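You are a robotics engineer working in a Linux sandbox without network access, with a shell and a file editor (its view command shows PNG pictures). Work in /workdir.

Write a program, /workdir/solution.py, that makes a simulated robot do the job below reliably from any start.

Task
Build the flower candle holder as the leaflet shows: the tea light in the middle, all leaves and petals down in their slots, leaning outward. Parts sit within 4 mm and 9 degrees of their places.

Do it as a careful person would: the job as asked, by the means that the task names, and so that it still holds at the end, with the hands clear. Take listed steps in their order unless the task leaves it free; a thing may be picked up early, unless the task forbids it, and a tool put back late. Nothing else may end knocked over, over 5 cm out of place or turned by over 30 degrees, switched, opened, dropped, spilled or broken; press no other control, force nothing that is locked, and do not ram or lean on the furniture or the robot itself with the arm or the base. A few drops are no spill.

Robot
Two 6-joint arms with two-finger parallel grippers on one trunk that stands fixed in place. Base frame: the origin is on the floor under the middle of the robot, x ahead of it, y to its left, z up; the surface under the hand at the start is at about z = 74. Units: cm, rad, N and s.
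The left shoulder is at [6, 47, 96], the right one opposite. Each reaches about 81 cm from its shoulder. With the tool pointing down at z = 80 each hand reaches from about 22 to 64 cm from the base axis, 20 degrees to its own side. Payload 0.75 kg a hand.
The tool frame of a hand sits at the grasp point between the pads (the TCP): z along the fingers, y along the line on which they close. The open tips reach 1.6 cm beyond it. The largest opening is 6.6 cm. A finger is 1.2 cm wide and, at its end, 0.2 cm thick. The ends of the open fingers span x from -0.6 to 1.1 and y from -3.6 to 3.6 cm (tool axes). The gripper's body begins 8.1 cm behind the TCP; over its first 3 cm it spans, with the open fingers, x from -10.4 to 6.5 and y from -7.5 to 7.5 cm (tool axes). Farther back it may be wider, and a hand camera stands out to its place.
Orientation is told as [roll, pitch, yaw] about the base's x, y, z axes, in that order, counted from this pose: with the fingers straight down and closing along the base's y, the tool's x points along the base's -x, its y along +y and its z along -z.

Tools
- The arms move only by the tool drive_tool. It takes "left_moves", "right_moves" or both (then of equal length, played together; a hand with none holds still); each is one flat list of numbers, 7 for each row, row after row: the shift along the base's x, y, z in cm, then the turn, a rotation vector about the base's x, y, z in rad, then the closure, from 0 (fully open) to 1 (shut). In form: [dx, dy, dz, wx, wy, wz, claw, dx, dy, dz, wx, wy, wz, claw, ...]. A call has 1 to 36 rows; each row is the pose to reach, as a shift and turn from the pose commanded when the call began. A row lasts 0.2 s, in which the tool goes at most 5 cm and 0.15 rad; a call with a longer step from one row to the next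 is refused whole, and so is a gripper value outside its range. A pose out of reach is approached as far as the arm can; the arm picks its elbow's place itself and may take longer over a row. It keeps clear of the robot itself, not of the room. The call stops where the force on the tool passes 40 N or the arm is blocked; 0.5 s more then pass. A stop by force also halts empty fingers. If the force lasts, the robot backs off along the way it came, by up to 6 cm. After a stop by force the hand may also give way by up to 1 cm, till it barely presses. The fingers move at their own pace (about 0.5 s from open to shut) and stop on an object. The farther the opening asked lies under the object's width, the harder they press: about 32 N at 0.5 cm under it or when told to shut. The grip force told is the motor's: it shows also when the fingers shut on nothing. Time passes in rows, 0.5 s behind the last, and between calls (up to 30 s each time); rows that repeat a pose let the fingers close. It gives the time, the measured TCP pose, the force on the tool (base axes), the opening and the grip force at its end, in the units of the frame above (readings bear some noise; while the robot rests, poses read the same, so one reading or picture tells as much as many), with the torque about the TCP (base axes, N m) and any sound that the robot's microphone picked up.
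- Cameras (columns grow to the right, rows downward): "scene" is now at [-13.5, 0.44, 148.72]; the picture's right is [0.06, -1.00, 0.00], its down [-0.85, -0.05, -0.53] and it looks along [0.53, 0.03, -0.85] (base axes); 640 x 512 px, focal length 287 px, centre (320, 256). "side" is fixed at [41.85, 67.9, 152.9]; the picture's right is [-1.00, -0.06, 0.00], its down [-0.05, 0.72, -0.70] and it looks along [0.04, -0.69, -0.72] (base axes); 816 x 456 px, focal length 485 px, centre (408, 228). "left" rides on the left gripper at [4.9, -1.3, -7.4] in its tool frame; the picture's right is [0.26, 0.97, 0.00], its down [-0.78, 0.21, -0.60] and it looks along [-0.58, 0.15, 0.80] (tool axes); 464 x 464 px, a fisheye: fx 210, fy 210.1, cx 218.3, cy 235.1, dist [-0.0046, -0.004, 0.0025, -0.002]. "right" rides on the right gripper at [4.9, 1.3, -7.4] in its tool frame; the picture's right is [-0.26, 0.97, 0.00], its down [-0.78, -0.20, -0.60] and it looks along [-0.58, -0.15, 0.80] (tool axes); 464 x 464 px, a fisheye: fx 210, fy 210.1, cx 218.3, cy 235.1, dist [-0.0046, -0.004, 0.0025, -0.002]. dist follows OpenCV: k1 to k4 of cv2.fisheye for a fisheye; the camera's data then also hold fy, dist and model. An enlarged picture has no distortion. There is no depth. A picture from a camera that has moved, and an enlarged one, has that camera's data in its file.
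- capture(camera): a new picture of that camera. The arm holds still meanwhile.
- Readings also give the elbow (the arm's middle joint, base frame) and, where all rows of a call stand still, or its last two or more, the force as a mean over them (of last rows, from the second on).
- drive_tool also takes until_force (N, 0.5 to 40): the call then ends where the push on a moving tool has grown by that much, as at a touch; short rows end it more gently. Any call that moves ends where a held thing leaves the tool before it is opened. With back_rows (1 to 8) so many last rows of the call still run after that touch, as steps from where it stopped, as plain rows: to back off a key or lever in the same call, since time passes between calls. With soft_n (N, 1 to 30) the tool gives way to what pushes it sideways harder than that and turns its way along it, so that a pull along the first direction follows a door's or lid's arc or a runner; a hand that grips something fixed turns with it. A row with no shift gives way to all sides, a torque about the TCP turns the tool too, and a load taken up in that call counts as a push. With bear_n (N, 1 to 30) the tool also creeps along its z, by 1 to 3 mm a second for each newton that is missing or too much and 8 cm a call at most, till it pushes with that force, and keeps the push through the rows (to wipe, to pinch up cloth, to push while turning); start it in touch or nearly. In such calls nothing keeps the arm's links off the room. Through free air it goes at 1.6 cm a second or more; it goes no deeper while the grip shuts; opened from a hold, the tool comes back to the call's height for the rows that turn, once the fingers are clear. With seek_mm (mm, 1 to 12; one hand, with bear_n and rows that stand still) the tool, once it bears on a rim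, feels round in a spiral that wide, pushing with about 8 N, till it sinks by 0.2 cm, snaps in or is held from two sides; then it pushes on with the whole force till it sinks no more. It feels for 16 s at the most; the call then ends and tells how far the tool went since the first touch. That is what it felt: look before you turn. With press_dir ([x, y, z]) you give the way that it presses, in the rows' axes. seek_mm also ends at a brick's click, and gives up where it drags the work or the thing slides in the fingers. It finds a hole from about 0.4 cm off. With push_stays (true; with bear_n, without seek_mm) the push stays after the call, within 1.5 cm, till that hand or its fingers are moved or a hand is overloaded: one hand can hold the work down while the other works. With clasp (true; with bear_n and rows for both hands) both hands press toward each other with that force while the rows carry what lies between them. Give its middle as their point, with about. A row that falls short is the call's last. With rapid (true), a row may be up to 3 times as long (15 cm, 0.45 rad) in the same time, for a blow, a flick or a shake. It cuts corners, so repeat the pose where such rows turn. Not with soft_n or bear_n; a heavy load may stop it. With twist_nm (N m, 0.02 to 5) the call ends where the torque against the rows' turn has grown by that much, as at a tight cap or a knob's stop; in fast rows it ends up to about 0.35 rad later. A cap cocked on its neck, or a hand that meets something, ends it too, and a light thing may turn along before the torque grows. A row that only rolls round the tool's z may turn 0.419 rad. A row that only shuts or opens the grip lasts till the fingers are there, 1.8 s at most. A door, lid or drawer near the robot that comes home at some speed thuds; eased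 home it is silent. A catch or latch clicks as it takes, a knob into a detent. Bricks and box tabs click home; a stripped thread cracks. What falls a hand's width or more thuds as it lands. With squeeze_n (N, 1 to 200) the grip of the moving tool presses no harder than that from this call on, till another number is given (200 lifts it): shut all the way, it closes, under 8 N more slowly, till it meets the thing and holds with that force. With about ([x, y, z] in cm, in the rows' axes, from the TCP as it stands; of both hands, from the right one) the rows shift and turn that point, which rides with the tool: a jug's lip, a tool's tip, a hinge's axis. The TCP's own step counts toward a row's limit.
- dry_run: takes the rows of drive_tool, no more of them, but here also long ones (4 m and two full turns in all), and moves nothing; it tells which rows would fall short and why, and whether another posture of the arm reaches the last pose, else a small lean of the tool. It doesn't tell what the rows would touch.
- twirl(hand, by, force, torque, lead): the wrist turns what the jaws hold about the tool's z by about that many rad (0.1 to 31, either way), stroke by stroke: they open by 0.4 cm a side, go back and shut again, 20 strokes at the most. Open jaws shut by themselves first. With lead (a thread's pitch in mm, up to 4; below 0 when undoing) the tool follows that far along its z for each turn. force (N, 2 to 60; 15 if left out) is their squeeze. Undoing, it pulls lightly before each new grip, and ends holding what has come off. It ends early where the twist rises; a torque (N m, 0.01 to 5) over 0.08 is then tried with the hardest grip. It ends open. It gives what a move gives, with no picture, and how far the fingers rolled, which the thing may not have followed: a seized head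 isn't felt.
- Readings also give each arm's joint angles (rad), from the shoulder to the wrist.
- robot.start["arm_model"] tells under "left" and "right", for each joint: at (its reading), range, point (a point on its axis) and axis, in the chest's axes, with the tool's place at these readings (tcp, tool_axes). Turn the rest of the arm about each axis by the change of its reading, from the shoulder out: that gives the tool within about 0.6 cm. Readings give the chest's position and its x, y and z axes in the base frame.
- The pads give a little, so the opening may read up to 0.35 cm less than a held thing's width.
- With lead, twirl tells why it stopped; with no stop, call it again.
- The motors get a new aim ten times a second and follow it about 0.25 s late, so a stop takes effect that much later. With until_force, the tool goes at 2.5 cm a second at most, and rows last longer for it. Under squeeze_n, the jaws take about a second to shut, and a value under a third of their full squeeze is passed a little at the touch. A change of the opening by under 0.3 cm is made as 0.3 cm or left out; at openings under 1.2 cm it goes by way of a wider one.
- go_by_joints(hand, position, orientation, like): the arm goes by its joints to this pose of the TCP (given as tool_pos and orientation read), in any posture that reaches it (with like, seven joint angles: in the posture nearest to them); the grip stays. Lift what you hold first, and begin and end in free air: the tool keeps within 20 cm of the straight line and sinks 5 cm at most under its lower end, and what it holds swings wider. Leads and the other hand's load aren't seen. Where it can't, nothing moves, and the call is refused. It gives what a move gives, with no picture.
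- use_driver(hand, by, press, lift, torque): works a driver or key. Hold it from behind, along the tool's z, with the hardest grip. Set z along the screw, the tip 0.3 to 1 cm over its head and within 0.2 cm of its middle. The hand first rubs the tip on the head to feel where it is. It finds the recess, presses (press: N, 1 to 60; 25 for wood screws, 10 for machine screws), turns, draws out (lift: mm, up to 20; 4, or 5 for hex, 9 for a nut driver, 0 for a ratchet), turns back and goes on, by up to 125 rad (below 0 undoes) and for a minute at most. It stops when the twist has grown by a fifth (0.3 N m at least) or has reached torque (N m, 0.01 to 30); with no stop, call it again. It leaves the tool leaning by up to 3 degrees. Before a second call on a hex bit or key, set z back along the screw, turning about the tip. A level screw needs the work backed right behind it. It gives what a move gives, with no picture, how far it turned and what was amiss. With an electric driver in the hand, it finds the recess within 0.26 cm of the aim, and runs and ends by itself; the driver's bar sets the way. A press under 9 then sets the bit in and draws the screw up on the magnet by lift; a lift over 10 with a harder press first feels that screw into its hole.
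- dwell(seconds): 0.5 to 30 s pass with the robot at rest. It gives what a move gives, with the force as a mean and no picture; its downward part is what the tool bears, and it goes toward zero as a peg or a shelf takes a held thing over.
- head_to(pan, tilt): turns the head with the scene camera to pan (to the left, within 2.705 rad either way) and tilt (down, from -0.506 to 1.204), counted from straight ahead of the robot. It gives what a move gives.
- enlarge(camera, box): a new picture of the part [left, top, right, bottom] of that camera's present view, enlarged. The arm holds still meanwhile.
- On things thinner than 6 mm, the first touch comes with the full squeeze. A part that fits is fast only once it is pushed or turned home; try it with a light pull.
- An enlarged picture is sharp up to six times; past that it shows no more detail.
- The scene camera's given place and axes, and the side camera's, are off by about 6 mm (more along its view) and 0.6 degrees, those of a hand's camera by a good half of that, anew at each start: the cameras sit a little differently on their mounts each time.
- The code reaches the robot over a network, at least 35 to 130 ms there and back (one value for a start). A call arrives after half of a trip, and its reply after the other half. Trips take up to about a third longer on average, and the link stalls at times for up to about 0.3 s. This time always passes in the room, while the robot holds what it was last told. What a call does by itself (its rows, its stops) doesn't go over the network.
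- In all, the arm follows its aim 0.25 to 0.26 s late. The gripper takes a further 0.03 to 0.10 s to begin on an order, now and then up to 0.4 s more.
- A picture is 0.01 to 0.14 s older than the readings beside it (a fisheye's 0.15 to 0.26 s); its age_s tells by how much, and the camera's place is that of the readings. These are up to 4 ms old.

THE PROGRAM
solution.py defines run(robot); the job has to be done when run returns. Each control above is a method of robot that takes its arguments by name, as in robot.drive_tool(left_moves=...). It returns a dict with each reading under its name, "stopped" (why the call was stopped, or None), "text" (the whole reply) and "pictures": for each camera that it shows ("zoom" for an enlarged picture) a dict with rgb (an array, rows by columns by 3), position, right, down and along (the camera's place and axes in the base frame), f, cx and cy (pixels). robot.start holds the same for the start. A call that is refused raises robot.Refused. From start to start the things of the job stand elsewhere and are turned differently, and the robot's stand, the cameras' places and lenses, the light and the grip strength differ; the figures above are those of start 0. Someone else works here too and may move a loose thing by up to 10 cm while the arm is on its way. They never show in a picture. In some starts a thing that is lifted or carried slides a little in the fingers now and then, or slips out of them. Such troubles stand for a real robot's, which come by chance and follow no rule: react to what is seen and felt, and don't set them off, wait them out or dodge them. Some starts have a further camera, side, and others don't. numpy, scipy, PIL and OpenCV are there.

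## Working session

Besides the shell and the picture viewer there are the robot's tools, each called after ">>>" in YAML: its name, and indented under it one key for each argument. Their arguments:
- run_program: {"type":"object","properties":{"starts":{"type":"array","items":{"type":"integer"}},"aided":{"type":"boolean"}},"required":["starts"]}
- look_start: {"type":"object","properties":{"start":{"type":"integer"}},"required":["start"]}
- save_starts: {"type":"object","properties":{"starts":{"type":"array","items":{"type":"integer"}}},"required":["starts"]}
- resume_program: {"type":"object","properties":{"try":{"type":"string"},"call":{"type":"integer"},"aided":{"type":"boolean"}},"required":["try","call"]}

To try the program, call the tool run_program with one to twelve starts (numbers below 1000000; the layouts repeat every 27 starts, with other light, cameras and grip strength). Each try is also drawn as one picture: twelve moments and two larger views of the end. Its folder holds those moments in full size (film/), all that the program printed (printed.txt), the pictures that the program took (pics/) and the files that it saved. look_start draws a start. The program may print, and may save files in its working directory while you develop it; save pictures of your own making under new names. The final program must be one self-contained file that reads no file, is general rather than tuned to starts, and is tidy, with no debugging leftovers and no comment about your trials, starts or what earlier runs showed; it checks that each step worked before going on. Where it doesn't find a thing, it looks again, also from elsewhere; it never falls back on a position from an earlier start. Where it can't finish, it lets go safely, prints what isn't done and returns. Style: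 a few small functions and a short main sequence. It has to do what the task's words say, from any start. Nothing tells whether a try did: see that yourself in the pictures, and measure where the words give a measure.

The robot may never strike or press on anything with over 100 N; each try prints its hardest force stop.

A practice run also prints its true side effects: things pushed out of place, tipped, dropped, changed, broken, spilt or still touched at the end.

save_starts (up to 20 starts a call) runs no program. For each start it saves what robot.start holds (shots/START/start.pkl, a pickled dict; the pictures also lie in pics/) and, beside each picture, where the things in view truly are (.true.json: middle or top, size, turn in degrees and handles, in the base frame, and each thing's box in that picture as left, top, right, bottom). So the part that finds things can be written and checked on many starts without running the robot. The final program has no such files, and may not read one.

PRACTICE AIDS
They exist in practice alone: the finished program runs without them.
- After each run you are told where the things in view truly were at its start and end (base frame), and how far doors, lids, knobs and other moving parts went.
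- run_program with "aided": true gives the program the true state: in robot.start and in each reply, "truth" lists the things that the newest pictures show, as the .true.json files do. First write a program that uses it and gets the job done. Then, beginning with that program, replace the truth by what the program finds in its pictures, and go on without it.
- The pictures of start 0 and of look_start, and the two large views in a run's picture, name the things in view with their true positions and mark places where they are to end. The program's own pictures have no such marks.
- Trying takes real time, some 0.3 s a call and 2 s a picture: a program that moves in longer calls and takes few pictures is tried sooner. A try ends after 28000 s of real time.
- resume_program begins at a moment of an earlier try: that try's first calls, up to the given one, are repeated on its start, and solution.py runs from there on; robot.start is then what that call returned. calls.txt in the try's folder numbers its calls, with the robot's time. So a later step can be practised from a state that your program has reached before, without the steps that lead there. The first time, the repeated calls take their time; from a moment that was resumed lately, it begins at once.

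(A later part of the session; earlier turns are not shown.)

View /tmp/m.png

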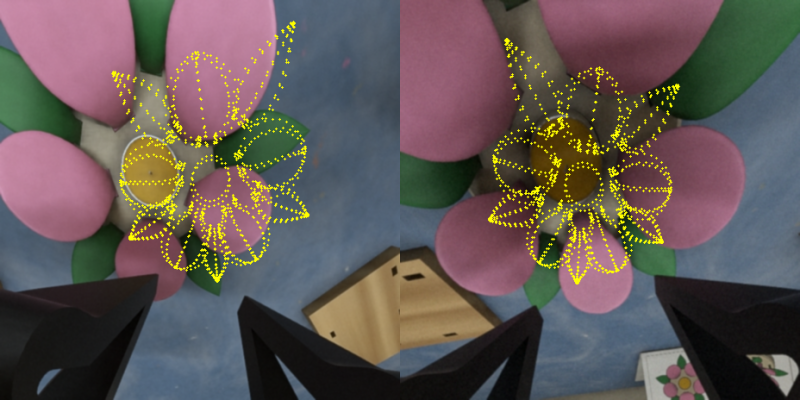

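>>> run_program:
  starts: [300,301,302,303,304,305,306,307,308,309,310,311]

```text
start 300: the program ran to its end; ended at 741 s after 517 calls; force stops 0; side effects: none; picture: runs/054_start300/film.png
truly, at the start (base frame, cm): flower base middle [48.8, -1.0, 75.2], turned -85.0 degrees; yellow tea light middle [38.7, 14.0, 74.7], turned -107.0 degrees; clay leaf middle [52.0, 40.8, 77.0], turned -118.0 degrees; clay leaf middle [48.2, 33.8, 77.0], turned -118.0 degrees; clay leaf middle [44.4, 26.7, 77.0], turned -118.0 degrees; clay leaf middle [58.0, 33.0, 77.0], turned -118.0 degrees; clay leaf middle [54.2, 26.0, 77.0], turned -118.0 degrees; clay petal middle [61.5, -14.1, 77.8], turned -127.0 degrees; clay petal middle [56.6, -20.5, 77.9], turned -127.0 degrees; clay petal middle [51.7, -26.8, 77.8], turned -127.0 degrees; clay petal middle [66.2, -22.8, 77.8], turned -127.0 degrees; clay petal middle [61.3, -29.1, 77.8], turned -127.0 degrees; petal stand middle [58.5, -21.9, 74.9], turned -127.0 degrees; leaf stand middle [50.2, 32.7, 74.9], turned -118.0 degrees
truly, at the end (base frame, cm): flower base middle [33.4, -1.6, 75.2], turned -89.0 degrees; yellow tea light middle [33.4, -1.5, 76.4], turned -126.0 degrees; clay leaf middle [39.1, 2.7, 77.6], turned -53.0 degrees; clay leaf middle [31.3, -8.4, 77.6], turned 163.0 degrees; clay leaf middle [31.1, 5.2, 77.6], turned 19.0 degrees; clay leaf middle [26.2, -1.7, 77.6], turned 91.0 degrees; clay leaf middle [39.2, -5.7, 77.6], turned -125.0 degrees; clay petal middle [34.9, 3.4, 78.5], turned -17.0 degrees; clay petal middle [38.6, -1.5, 78.4], turned -89.0 degrees; clay petal middle [29.2, -4.7, 78.5], turned 127.0 degrees; clay petal middle [35.1, -6.5, 78.5], turned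 -161.0 degrees; clay petal middle [29.1, 1.4, 78.5], turned 55.0 degrees; leaf stand middle [50.3, 33.0, 74.9], turned -119.0 degrees; petal stand middle [58.0, -22.0, 74.9], turned -129.0 degrees

start 301: the program ran to its end; ended at 815 s after 553 calls; force stops 0; side effects: none; picture: runs/054_start301/film.png
truly, at the start (base frame, cm): flower base middle [54.3, -2.0, 75.2], turned -95.0 degrees; yellow tea light middle [44.5, 9.7, 74.7], turned -121.0 degrees; clay leaf middle [37.5, 34.4, 77.0], turned -79.0 degrees; clay leaf middle [38.9, 26.5, 77.0], turned -79.0 degrees; clay leaf middle [40.4, 18.7, 77.0], turned -79.0 degrees; clay leaf middle [47.0, 32.1, 77.0], turned -79.0 degrees; clay leaf middle [48.5, 24.2, 77.0], turned -79.0 degrees; clay petal middle [49.8, -18.1, 77.8], turned -87.0 degrees; clay petal middle [50.1, -26.1, 77.9], turned -87.0 degrees; clay petal middle [50.5, -34.1, 77.8], turned -87.0 degrees; clay petal middle [59.0, -21.7, 77.8], turned -87.0 degrees; clay petal middle [59.3, -29.7, 77.8], turned -87.0 degrees; leaf stand middle [41.1, 26.9, 74.9], turned -79.0 degrees; petal stand middle [52.5, -26.0, 74.9], turned -87.0 degrees
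truly, at the end (base frame, cm): flower base middle [34.3, -0.9, 75.2], turned -91.0 degrees; yellow tea light middle [34.3, -1.0, 76.4], turned -124.0 degrees; clay leaf middle [32.2, 6.0, 77.6], turned 17.0 degrees; clay leaf middle [40.0, -5.3, 77.6], turned -127.0 degrees; clay leaf middle [31.9, -7.7, 77.6], turned 161.0 degrees; clay leaf middle [27.1, -0.7, 77.6], turned 89.0 degrees; clay leaf middle [40.2, 3.1, 77.6], turned -55.0 degrees; clay petal middle [30.1, 2.3, 78.5], turned 53.0 degrees; clay petal middle [36.0, 4.0, 78.5], turned -19.0 degrees; clay petal middle [39.5, -1.0, 78.4], turned -91.0 degrees; clay petal middle [29.9, -3.9, 78.5], turned 125.0 degrees; clay petal middle [35.8, -5.9, 78.5], turned -163.0 degrees; leaf stand middle [41.2, 26.8, 74.9], turned -81.0 degrees; petal stand middle [52.3, -26.0, 74.9], turned -87.0 degrees

start 302: the program ran to its end; ended at 955 s after 636 calls; force stops 0; side effects: none; picture: runs/054_start302/film.png
truly, at the start (base frame, cm): flower base middle [48.9, -2.0, 75.2], turned -107.0 degrees; yellow tea light middle [44.7, 15.7, 74.7], turned -120.0 degrees; clay leaf middle [54.6, 39.9, 77.0], turned -115.0 degrees; clay leaf middle [51.2, 32.6, 77.0], turned -115.0 degrees; clay leaf middle [47.8, 25.4, 77.0], turned -115.0 degrees; clay leaf middle [61.0, 32.5, 77.0], turned -115.0 degrees; clay leaf middle [57.7, 25.2, 77.0], turned -115.0 degrees; clay petal middle [54.2, -25.6, 77.8], turned -54.0 degrees; clay petal middle [58.9, -32.1, 77.9], turned -54.0 degrees; clay petal middle [63.5, -38.6, 77.8], turned -54.0 degrees; clay petal middle [63.9, -23.6, 77.8], turned -54.0 degrees; clay petal middle [68.5, -30.1, 77.8], turned -54.0 degrees; leaf stand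 middle [53.2, 31.7, 74.9], turned -115.0 degrees; petal stand middle [60.8, -30.7, 74.9], turned -54.0 degrees
truly, at the end (base frame, cm): flower base middle [32.8, -1.6, 75.2], turned -99.0 degrees; yellow tea light middle [32.8, -1.5, 76.4], turned -133.0 degrees; clay leaf middle [31.7, 5.5, 77.6], turned 9.0 degrees; clay leaf middle [29.5, -7.9, 77.6], turned 153.0 degrees; clay leaf middle [39.2, 1.7, 77.6], turned -63.0 degrees; clay leaf middle [25.7, -0.4, 77.6], turned 81.0 degrees; clay leaf middle [37.8, -6.6, 77.6], turned -135.0 degrees; clay petal middle [28.1, -3.9, 78.5], turned 117.0 degrees; clay petal middle [35.2, 3.1, 78.5], turned -27.0 degrees; clay petal middle [38.0, -2.4, 78.4], turned -99.0 degrees; clay petal middle [29.1, 2.2, 78.5], turned 45.0 degrees; clay petal middle [33.6, -6.7, 78.5], turned -171.0 degrees; leaf stand middle [53.4, 31.5, 74.9], turned -116.0 degrees; petal stand middle [60.6, -30.8, 74.9], turned -55.0 degrees
Setback: right arm stopped: stopped in row 26 (right hand): the held thing left the tool; the commanded pose is now the measured one

start 303: the program ran to its end; ended at 789 s after 558 calls; force stops 0; side effects: none; picture: runs/054_start303/film.png
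truly, at the start (base frame, cm): flower base middle [46.9, 0.6, 75.2], turned -102.0 degrees; yellow tea light middle [47.4, 13.0, 74.7], turned -81.0 degrees; clay leaf middle [48.3, 36.8, 77.0], turned -104.0 degrees; clay leaf middle [46.4, 29.0, 77.0], turned -104.0 degrees; clay leaf middle [44.5, 21.2, 77.0], turned -104.0 degrees; clay leaf middle [56.1, 30.8, 77.0], turned -104.0 degrees; clay leaf middle [54.2, 23.0, 77.0], turned -104.0 degrees; clay petal middle [55.3, -19.7, 77.8], turned -90.0 degrees; clay petal middle [55.2, -27.7, 77.9], turned -90.0 degrees; clay petal middle [55.2, -35.7, 77.8], turned -90.0 degrees; clay petal middle [64.3, -23.8, 77.8], turned -90.0 degrees; clay petal middle [64.2, -31.8, 77.8], turned -90.0 degrees; leaf stand middle [48.6, 28.5, 74.9], turned -104.0 degrees
truly, at the end (base frame, cm): flower base middle [33.9, -0.3, 75.2], turned -102.0 degrees; yellow tea light middle [33.9, -0.4, 76.4], turned -101.0 degrees; clay leaf middle [33.1, 6.8, 77.6], turned 6.0 degrees; clay leaf middle [26.9, 1.1, 77.6], turned 78.0 degrees; clay leaf middle [40.4, 2.6, 77.6], turned -66.0 degrees; clay leaf middle [38.7, -5.6, 77.6], turned -138.0 degrees; clay leaf middle [30.3, -6.6, 77.6], turned 150.0 degrees; clay petal middle [36.5, 4.2, 78.5], turned -30.0 degrees; clay petal middle [39.0, -1.4, 78.4], turned -102.0 degrees; clay petal middle [34.5, -5.5, 78.5], turned -174.0 degrees; clay petal middle [30.3, 3.5, 78.5], turned 42.0 degrees; clay petal middle [29.1, -2.5, 78.5], turned 114.0 degrees; leaf stand middle [49.0, 28.6, 74.9], turned -104.0 degrees; petal stand middle [57.4, -27.7, 74.9], turned -91.0 degrees

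start 304: the program ran to its end; ended at 807 s after 547 calls; force stops 0; side effects: none; picture: runs/054_start304/film.png
truly, at the start (base frame, cm): flower base middle [51.7, 0.3, 75.2], turned -75.0 degrees; yellow tea light middle [33.8, 7.4, 74.7], turned -91.0 degrees; clay leaf middle [52.3, 36.1, 77.0], turned -108.0 degrees; clay leaf middle [49.9, 28.4, 77.0], turned -108.0 degrees; clay leaf middle [47.4, 20.8, 77.0], turned -108.0 degrees; clay leaf middle [59.7, 29.5, 77.0], turned -108.0 degrees; clay leaf middle [57.2, 21.9, 77.0], turned -108.0 degrees; clay petal middle [41.0, -17.0, 77.8], turned -53.0 degrees; clay petal middle [45.9, -23.4, 77.9], turned -53.0 degrees; clay petal middle [50.8, -29.7, 77.8], turned -53.0 degrees; clay petal middle [50.6, -14.7, 77.8], turned -53.0 degrees; clay petal middle [55.5, -21.1, 77.8], turned -53.0 degrees; leaf stand middle [52.0, 27.8, 74.9], turned -108.0 degrees; petal stand middle [47.8, -21.9, 74.9], turned -53.0 degrees
truly, at the end (base frame, cm): flower base middle [33.5, -1.1, 75.2], turned -73.0 degrees; yellow tea light middle [33.6, -1.1, 76.4], turned -103.0 degrees; clay leaf middle [26.7, -3.2, 77.6], turned 107.0 degrees; clay leaf middle [29.4, 4.8, 77.6], turned 35.0 degrees; clay leaf middle [33.4, -8.2, 77.6], turned 179.0 degrees; clay leaf middle [37.9, 4.6, 77.6], turned -37.0 degrees; clay leaf middle [40.3, -3.4, 77.6], turned -109.0 degrees; clay petal middle [28.6, 0.7, 78.5], turned 71.0 degrees; clay petal middle [30.3, -5.2, 78.5], turned 143.0 degrees; clay petal middle [38.5, 0.4, 78.4], turned -73.0 degrees; clay petal middle [36.5, -5.4, 78.5], turned -145.0 degrees; clay petal middle [33.6, 4.2, 78.5], turned -1.0 degrees; leaf stand middle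 [52.0, 27.9, 74.9], turned -108.0 degrees; petal stand middle [47.9, -21.9, 74.9], turned -53.0 degrees

start 305: the program ran to its end; ended at 757 s after 507 calls; force stops 0; side effects: none; picture: runs/054_start305/film.png
truly, at the start (base frame, cm): flower base middle [46.7, 0.4, 75.2], turned -74.0 degrees; yellow tea light middle [43.7, 12.3, 74.7], turned -91.0 degrees; clay leaf middle [45.6, 36.6, 77.0], turned -96.0 degrees; clay leaf middle [44.8, 28.7, 77.0], turned -96.0 degrees; clay leaf middle [44.0, 20.7, 77.0], turned -96.0 degrees; clay leaf middle [54.2, 31.7, 77.0], turned -96.0 degrees; clay leaf middle [53.4, 23.8, 77.0], turned -96.0 degrees; clay petal middle [49.8, -17.9, 77.8], turned -80.0 degrees; clay petal middle [51.1, -25.8, 77.9], turned -80.0 degrees; clay petal middle [52.5, -33.7, 77.8], turned -80.0 degrees; clay petal middle [59.3, -20.3, 77.8], turned -80.0 degrees; clay petal middle [60.7, -28.2, 77.8], turned -80.0 degrees; leaf stand middle [47.0, 28.4, 74.9], turned -96.0 degrees; petal stand middle [53.5, -25.4, 74.9], turned -80.0 degrees
truly, at the end (base frame, cm): flower base middle [34.0, -0.6, 75.2], turned -74.0 degrees; yellow tea light middle [34.1, -0.7, 76.4], turned -106.0 degrees; clay leaf middle [30.0, 5.3, 77.6], turned 34.0 degrees; clay leaf middle [33.8, -7.8, 77.6], turned 178.0 degrees; clay leaf middle [27.2, -2.6, 77.6], turned 106.0 degrees; clay leaf middle [38.5, 5.0, 77.6], turned -38.0 degrees; clay leaf middle [40.8, -3.1, 77.6], turned -110.0 degrees; clay petal middle [29.1, 1.2, 78.5], turned 70.0 degrees; clay petal middle [34.2, 4.6, 78.5], turned -2.0 degrees; clay petal middle [39.1, 0.8, 78.4], turned -74.0 degrees; clay petal middle [30.8, -4.8, 78.5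], turned 142.0 degrees; clay petal middle [37.0, -5.0, 78.5], turned -146.0 degrees; leaf stand middle [46.8, 28.5, 74.9], turned -96.0 degrees; petal stand middle [53.4, -25.3, 74.9], turned -80.0 degrees

start 306: the program ran to its end; ended at 745 s after 512 calls; force stops 0; side effects: none; picture: runs/054_start306/film.png
truly, at the start (base frame, cm): flower base middle [50.1, -2.8, 75.2], turned -73.0 degrees; yellow tea light middle [52.0, 9.4, 74.7], turned -111.0 degrees; clay leaf middle [39.1, 37.3, 77.0], turned -84.0 degrees; clay leaf middle [40.0, 29.3, 77.0], turned -84.0 degrees; clay leaf middle [40.9, 21.4, 77.0], turned -84.0 degrees; clay leaf middle [48.5, 34.3, 77.0], turned -84.0 degrees; clay leaf middle [49.4, 26.3, 77.0], turned -84.0 degrees; clay petal middle [62.3, -20.2, 77.8], turned -119.0 degrees; clay petal middle [58.5, -27.2, 77.9], turned -119.0 degrees; clay petal middle [54.6, -34.2, 77.8], turned -119.0 degrees; clay petal middle [68.3, -28.0, 77.8], turned -119.0 degrees; clay petal middle [64.4, -35.0, 77.8], turned -119.0 degrees; leaf stand middle [42.2, 29.6, 74.9], turned -84.0 degrees; petal stand middle [60.5, -28.3, 74.9], turned -119.0 degrees
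truly, at the end (base frame, cm): flower base middle [34.3, 0.5, 75.2], turned -68.0 degrees; yellow tea light middle [34.3, 0.5, 76.4], turned -130.0 degrees; clay leaf middle [29.6, 6.0, 77.6], turned 40.0 degrees; clay leaf middle [34.8, -6.6, 77.6], turned -176.0 degrees; clay leaf middle [27.6, -2.2, 77.6], turned 112.0 degrees; clay leaf middle [38.0, 6.6, 77.6], turned -32.0 degrees; clay leaf middle [41.2, -1.2, 77.6], turned -104.0 degrees; clay petal middle [37.7, -3.5, 78.5], turned -140.0 degrees; clay petal middle [29.2, 1.8, 78.5], turned 76.0 degrees; clay petal middle [39.1, 2.5, 78.4], turned -68.0 degrees; clay petal middle [33.9, 5.7, 78.5], turned 4.0 degrees; clay petal middle [31.5, -4.0, 78.5], turned 148.0 degrees; leaf stand middle [42.3, 29.6, 74.9], turned -83.0 degrees; petal stand middle [60.1, -28.3, 74.9], turned -119.0 degrees

start 307: the program ran to its end; ended at 881 s after 585 calls; force stops 0; side effects: none; picture: runs/054_start307/film.png
truly, at the start (base frame, cm): flower base middle [47.2, -1.7, 75.2], turned -55.0 degrees; yellow tea light middle [46.3, 13.7, 74.7], turned -117.0 degrees; clay leaf middle [47.3, 38.4, 77.0], turned -116.0 degrees; clay leaf middle [43.8, 31.2, 77.0], turned -116.0 degrees; clay leaf middle [40.3, 24.0, 77.0], turned -116.0 degrees; clay leaf middle [53.7, 30.9, 77.0], turned -116.0 degrees; clay leaf middle [50.2, 23.7, 77.0], turned -116.0 degrees; clay petal middle [33.8, -25.1, 77.8], turned -53.0 degrees; clay petal middle [38.6, -31.4, 77.9], turned -53.0 degrees; clay petal middle [43.5, -37.8, 77.8], turned -53.0 degrees; clay petal middle [43.4, -22.8, 77.8], turned -53.0 degrees; clay petal middle [48.2, -29.2, 77.8], turned -53.0 degrees; leaf stand middle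 [45.8, 30.3, 74.9], turned -116.0 degrees; petal stand middle [40.5, -30.0, 74.9], turned -53.0 degrees
truly, at the end (base frame, cm): flower base middle [33.3, -0.8, 75.2], turned -52.0 degrees; yellow tea light middle [33.3, -0.8, 76.4], turned -134.0 degrees; clay leaf middle [27.6, -5.2, 77.6], turned 128.0 degrees; clay leaf middle [35.2, 6.1, 77.6], turned -16.0 degrees; clay leaf middle [27.3, 3.2, 77.6], turned 56.0 degrees; clay leaf middle [40.4, -0.5, 77.6], turned -88.0 degrees; clay leaf middle [35.7, -7.6, 77.6], turned -160.0 degrees; clay petal middle [31.8, -5.9, 78.5], turned 164.0 degrees; clay petal middle [31.4, 4.1, 78.5], turned 20.0 degrees; clay petal middle [37.6, -3.7, 78.5], turned -124.0 degrees; clay petal middle [37.4, 2.4, 78.4], turned -52.0 degrees; clay petal middle [28.0, -1.0, 78.5], turned 92.0 degrees; petal stand middle [40.7, -30.0, 74.9], turned -52.0 degrees; leaf stand middle [45.6, 30.3, 74.9], turned -116.0 degrees; leaflet middle [69.8, 32.6, 87.3], turned -88.0 degrees
Setback: the petal has shifted in the fingers

start 308: the program ran to its end; ended at 802 s after 546 calls; force stops 0; side effects: none; picture: runs/054_start308/film.png
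truly, at the start (base frame, cm): flower base middle [49.1, 0.1, 75.2], turned -84.0 degrees; yellow tea light middle [43.3, 11.4, 74.7], turned -96.0 degrees; clay leaf middle [42.3, 35.2, 77.0], turned -100.0 degrees; clay leaf middle [40.9, 27.3, 77.0], turned -100.0 degrees; clay leaf middle [39.5, 19.5, 77.0], turned -100.0 degrees; clay leaf middle [50.5, 29.7, 77.0], turned -100.0 degrees; clay leaf middle [49.1, 21.9, 77.0], turned -100.0 degrees; clay petal middle [51.0, -20.6, 77.8], turned -60.0 degrees; clay petal middle [55.0, -27.5, 77.9], turned -60.0 degrees; clay petal middle [59.1, -34.4, 77.8], turned -60.0 degrees; clay petal middle [60.8, -19.5, 77.8], turned -60.0 degrees; clay petal middle [64.8, -26.4, 77.8], turned -60.0 degrees; leaf stand middle [43.1, 27.0, 74.9], turned -100.0 degrees; petal stand middle [57.1, -26.3, 74.9], turned -60.0 degrees; leaflet middle [69.1, 18.1, 87.3], turned -95.0 degrees
truly, at the end (base frame, cm): flower base middle [34.8, 0.5, 75.2], turned -87.0 degrees; yellow tea light middle [34.8, 0.5, 76.4], turned -110.0 degrees; clay leaf middle [32.2, 7.2, 77.6], turned 21.0 degrees; clay leaf middle [40.3, 5.0, 77.6], turned -51.0 degrees; clay leaf middle [33.0, -6.4, 77.6], turned 165.0 degrees; clay leaf middle [27.6, 0.1, 77.6], turned 93.0 degrees; clay leaf middle [40.8, -3.3, 77.6], turned -123.0 degrees; clay petal middle [30.4, 3.3, 78.5], turned 57.0 degrees; clay petal middle [36.7, -4.4, 78.5], turned -159.0 degrees; clay petal middle [30.7, -2.8, 78.5], turned 129.0 degrees; clay petal middle [36.1, 5.6, 78.5], turned -15.0 degrees; clay petal middle [40.0, 0.8, 78.4], turned -87.0 degrees; leaf stand middle [43.6, 26.9, 74.9], turned -99.0 degrees; petal stand middle [56.9, -26.5, 74.9], turned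 -59.0 degrees

start 309: the program ran to its end; ended at 812 s after 545 calls; force stops 0; side effects: none; picture: runs/054_start309/film.png
truly, at the start (base frame, cm): flower base middle [46.5, -0.3, 75.2], turned -69.0 degrees; yellow tea light middle [45.9, 14.1, 74.7], turned -63.0 degrees; clay leaf middle [47.5, 37.1, 77.0], turned -89.0 degrees; clay leaf middle [47.7, 29.1, 77.0], turned -89.0 degrees; clay leaf middle [47.9, 21.1, 77.0], turned -89.0 degrees; clay leaf middle [56.6, 33.3, 77.0], turned -89.0 degrees; clay leaf middle [56.8, 25.3, 77.0], turned -89.0 degrees; clay petal middle [51.6, -18.7, 77.8], turned -64.0 degrees; clay petal middle [55.1, -25.9, 77.9], turned -64.0 degrees; clay petal middle [58.7, -33.0, 77.8], turned -64.0 degrees; clay petal middle [61.4, -18.3, 77.8], turned -64.0 degrees; clay petal middle [65.0, -25.5, 77.8], turned -64.0 degrees; leaf stand middle [49.9, 29.1, 74.9], turned -89.0 degrees; petal stand middle [57.3, -24.8, 74.9], turned -64.0 degrees; leaflet middle [75.5, 32.4, 87.3], turned -81.0 degrees
truly, at the end (base frame, cm): flower base middle [34.0, -0.5, 75.2], turned -67.0 degrees; yellow tea light middle [34.0, -0.5, 76.4], turned -82.0 degrees; clay leaf middle [29.3, 4.9, 77.6], turned 41.0 degrees; clay leaf middle [37.7, 5.6, 77.6], turned -31.0 degrees; clay leaf middle [34.6, -7.6, 77.6], turned -175.0 degrees; clay leaf middle [27.4, -3.3, 77.6], turned 113.0 degrees; clay leaf middle [40.9, -2.2, 77.6], turned -103.0 degrees; clay petal middle [28.9, 0.7, 78.5], turned 77.0 degrees; clay petal middle [33.5, 4.7, 78.5], turned 5.0 degrees; clay petal middle [31.3, -5.0, 78.5], turned 149.0 degrees; clay petal middle [37.4, -4.5, 78.5], turned -139.0 degrees; clay petal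 middle [38.8, 1.5, 78.4], turned -67.0 degrees; leaf stand middle [50.4, 29.3, 74.9], turned -90.0 degrees; petal stand middle [57.3, -24.8, 74.9], turned -64.0 degrees

start 310: the program ran to its end; ended at 801 s after 551 calls; force stops 0; side effects: none; picture: runs/054_start310/film.png
truly, at the start (base frame, cm): flower base middle [47.2, 0.4, 75.2], turned -110.0 degrees; yellow tea light middle [32.7, -0.3, 74.7], turned -81.0 degrees; clay leaf middle [47.9, 38.3, 77.0], turned -106.0 degrees; clay leaf middle [45.7, 30.6, 77.0], turned -106.0 degrees; clay leaf middle [43.6, 22.9, 77.0], turned -106.0 degrees; clay leaf middle [55.4, 32.0, 77.0], turned -106.0 degrees; clay leaf middle [53.3, 24.3, 77.0], turned -106.0 degrees; clay petal middle [41.8, -21.8, 77.8], turned -56.0 degrees; clay petal middle [46.2, -28.4, 77.9], turned -56.0 degrees; clay petal middle [50.7, -35.0, 77.8], turned -56.0 degrees; clay petal middle [51.5, -20.0, 77.8], turned -56.0 degrees; clay petal middle [55.9, -26.7, 77.8], turned -56.0 degrees; leaf stand middle [47.9, 30.0, 74.9], turned -106.0 degrees; petal stand middle [48.2, -27.1, 74.9], turned -56.0 degrees
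truly, at the end (base frame, cm): flower base middle [33.6, -1.4, 75.2], turned -113.0 degrees; yellow tea light middle [33.6, -1.5, 76.4], turned -9.0 degrees; clay leaf middle [34.3, 5.7, 77.6], turned -5.0 degrees; clay leaf middle [27.0, 1.4, 77.6], turned 67.0 degrees; clay leaf middle [40.6, 0.1, 77.6], turned -77.0 degrees; clay leaf middle [37.2, -7.6, 77.6], turned -149.0 degrees; clay leaf middle [28.8, -6.8, 77.6], turned 139.0 degrees; clay petal middle [33.1, -6.7, 78.5], turned 175.0 degrees; clay petal middle [37.0, 2.5, 78.5], turned -41.0 degrees; clay petal middle [38.4, -3.5, 78.4], turned -113.0 degrees; clay petal middle [28.5, -2.6, 78.5], turned 103.0 degrees; clay petal middle [30.9, 3.1, 78.5], turned 31.0 degrees; leaf stand middle [47.8, 30.0, 74.9], turned -105.0 degrees; petal stand middle [48.2, -27.2, 74.9], turned -57.0 degrees
Setback: the tea light is not where it was

start 311: the program ran to its end; ended at 888 s after 582 calls; force stops 0; side effects: none; picture: runs/054_start311/film.png
truly, at the start (base frame, cm): flower base middle [54.1, -0.1, 75.2], turned -80.0 degrees; yellow tea light middle [36.5, 6.2, 74.7], turned -53.0 degrees; clay leaf middle [41.7, 37.6, 77.0], turned -118.0 degrees; clay leaf middle [37.9, 30.6, 77.0], turned -118.0 degrees; clay leaf middle [34.1, 23.5, 77.0], turned -118.0 degrees; clay leaf middle [47.7, 29.8, 77.0], turned -118.0 degrees; clay leaf middle [43.9, 22.8, 77.0], turned -118.0 degrees; clay petal middle [36.6, -10.0, 77.8], turned -104.0 degrees; clay petal middle [34.6, -17.8, 77.9], turned -104.0 degrees; clay petal middle [32.6, -25.6, 77.8], turned -104.0 degrees; clay petal middle [44.3, -16.1, 77.8], turned -104.0 degrees; clay petal middle [42.4, -23.9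, 77.8], turned -104.0 degrees; petal stand middle [36.9, -18.4, 74.9], turned -104.0 degrees; leaf stand middle [39.9, 29.5, 74.9], turned -118.0 degrees
truly, at the end (base frame, cm): flower base middle [30.1, 3.6, 75.2], turned -77.0 degrees; yellow tea light middle [30.2, 3.5, 76.4], turned -60.0 degrees; clay leaf middle [26.5, 9.7, 77.6], turned 31.0 degrees; clay leaf middle [23.1, 2.0, 77.6], turned 103.0 degrees; clay leaf middle [34.9, 8.9, 77.6], turned -41.0 degrees; clay leaf middle [36.7, 0.7, 77.6], turned -113.0 degrees; clay leaf middle [29.4, -3.6, 77.6], turned 175.0 degrees; clay petal middle [25.3, 5.7, 78.5], turned 67.0 degrees; clay petal middle [30.6, 8.8, 78.5], turned -5.0 degrees; clay petal middle [35.2, 4.7, 78.4], turned -77.0 degrees; clay petal middle [26.7, -0.4, 78.5], turned 139.0 degrees; clay petal middle [32.8, -1.0, 78.5], turned -149.0 degrees; leaf stand middle [40.4, 29.7, 74.9], turned -118.0 degrees; petal stand middle [36.9, -18.4, 74.9], turned -105.0 degrees
Setback: left arm cannot reach [56.5 -4.7 78.7]
```

```bash
cd /workdir; cmp solution.py /tmp/clean_054.py && cmp solution.py runs/054_start300/solution.py && echo "solution.py is the clean build of run 054"; for s in $(seq 300 311); do echo "$s: $(tr '\n' '|' < runs/054_start$s/printed.txt | cut -c1-160)"; done; ls runs/054_start302/film; ls runs/054_start302/pics | tail -2
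```

```text
solution.py is the clean build of run 054
300: 
301: 
302: Setback: right arm stopped: stopped in row 26 (right hand): the held thing left the tool; the commanded pose is now the measured one|
303: 
304: 
305: 
306: 
307: Setback: the petal has shifted in the fingers|
308: 
309: 
310: Setback: the tea light is not where it was|
311: Setback: left arm cannot reach [56.5 -4.7 78.7]|
00_0s.png
01_40s.png
02_77s.png
03_115s.png
04_165s.png
05_236s.png
06_295s.png
07_418s.png
08_574s.png
09_714s.png
10_846s.png
11_955s.png
687_zoom.json
687_zoom.png
```

View /workdir/runs/054_start302/film.png

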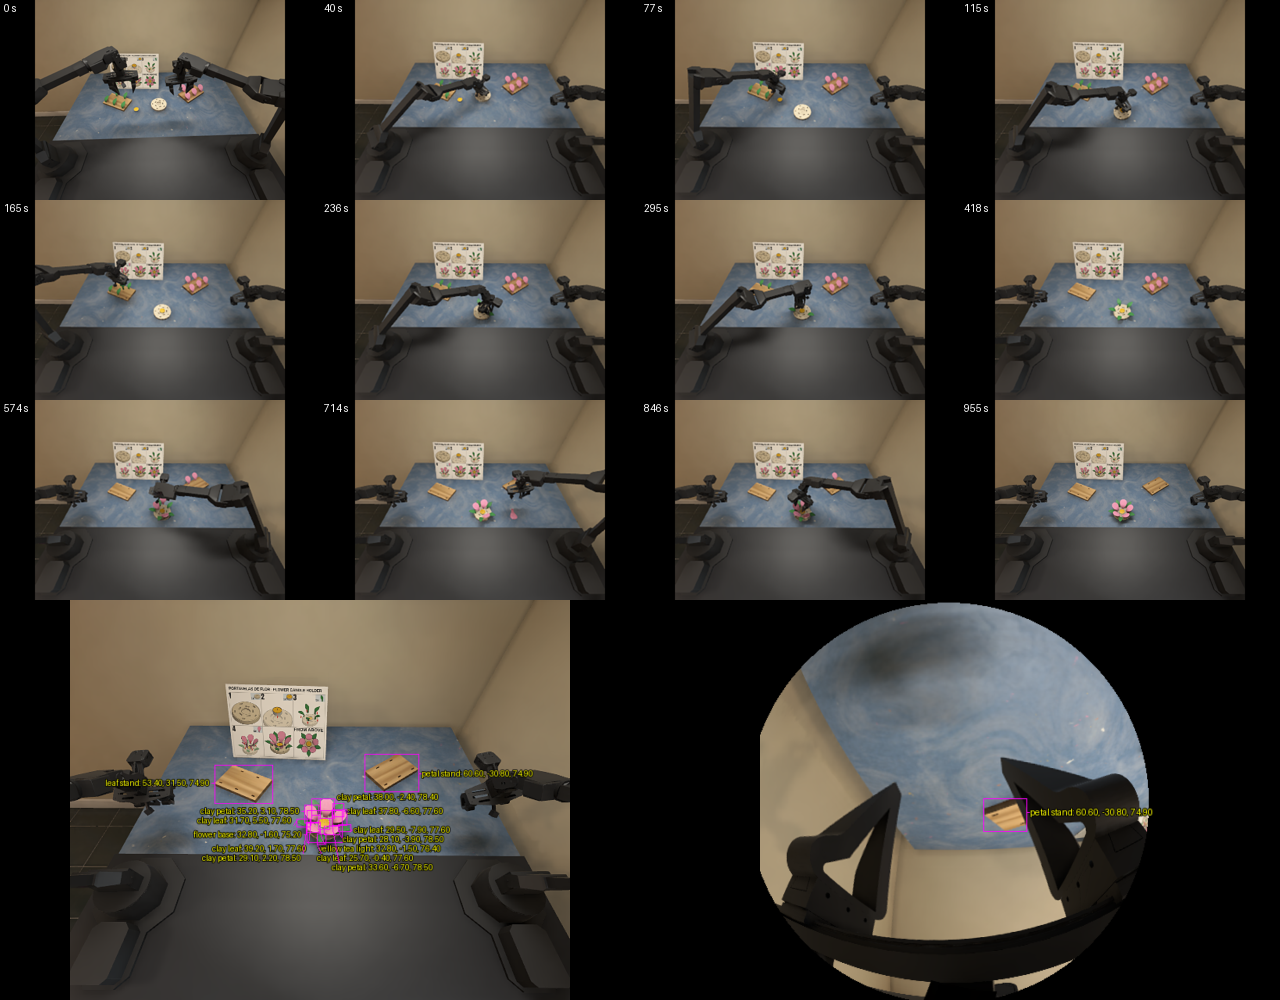

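```bash
cd /workdir; cmp solution.py /tmp/clean_054.py && echo same; wc -l solution.py; ls runs | tail -15
```

```text
same
1518 solution.py
053_start234
053_start235
053_start236
054_start300
054_start301
054_start302
054_start303
054_start304
054_start305
054_start306
054_start307
054_start308
054_start309
054_start310
054_start311
```

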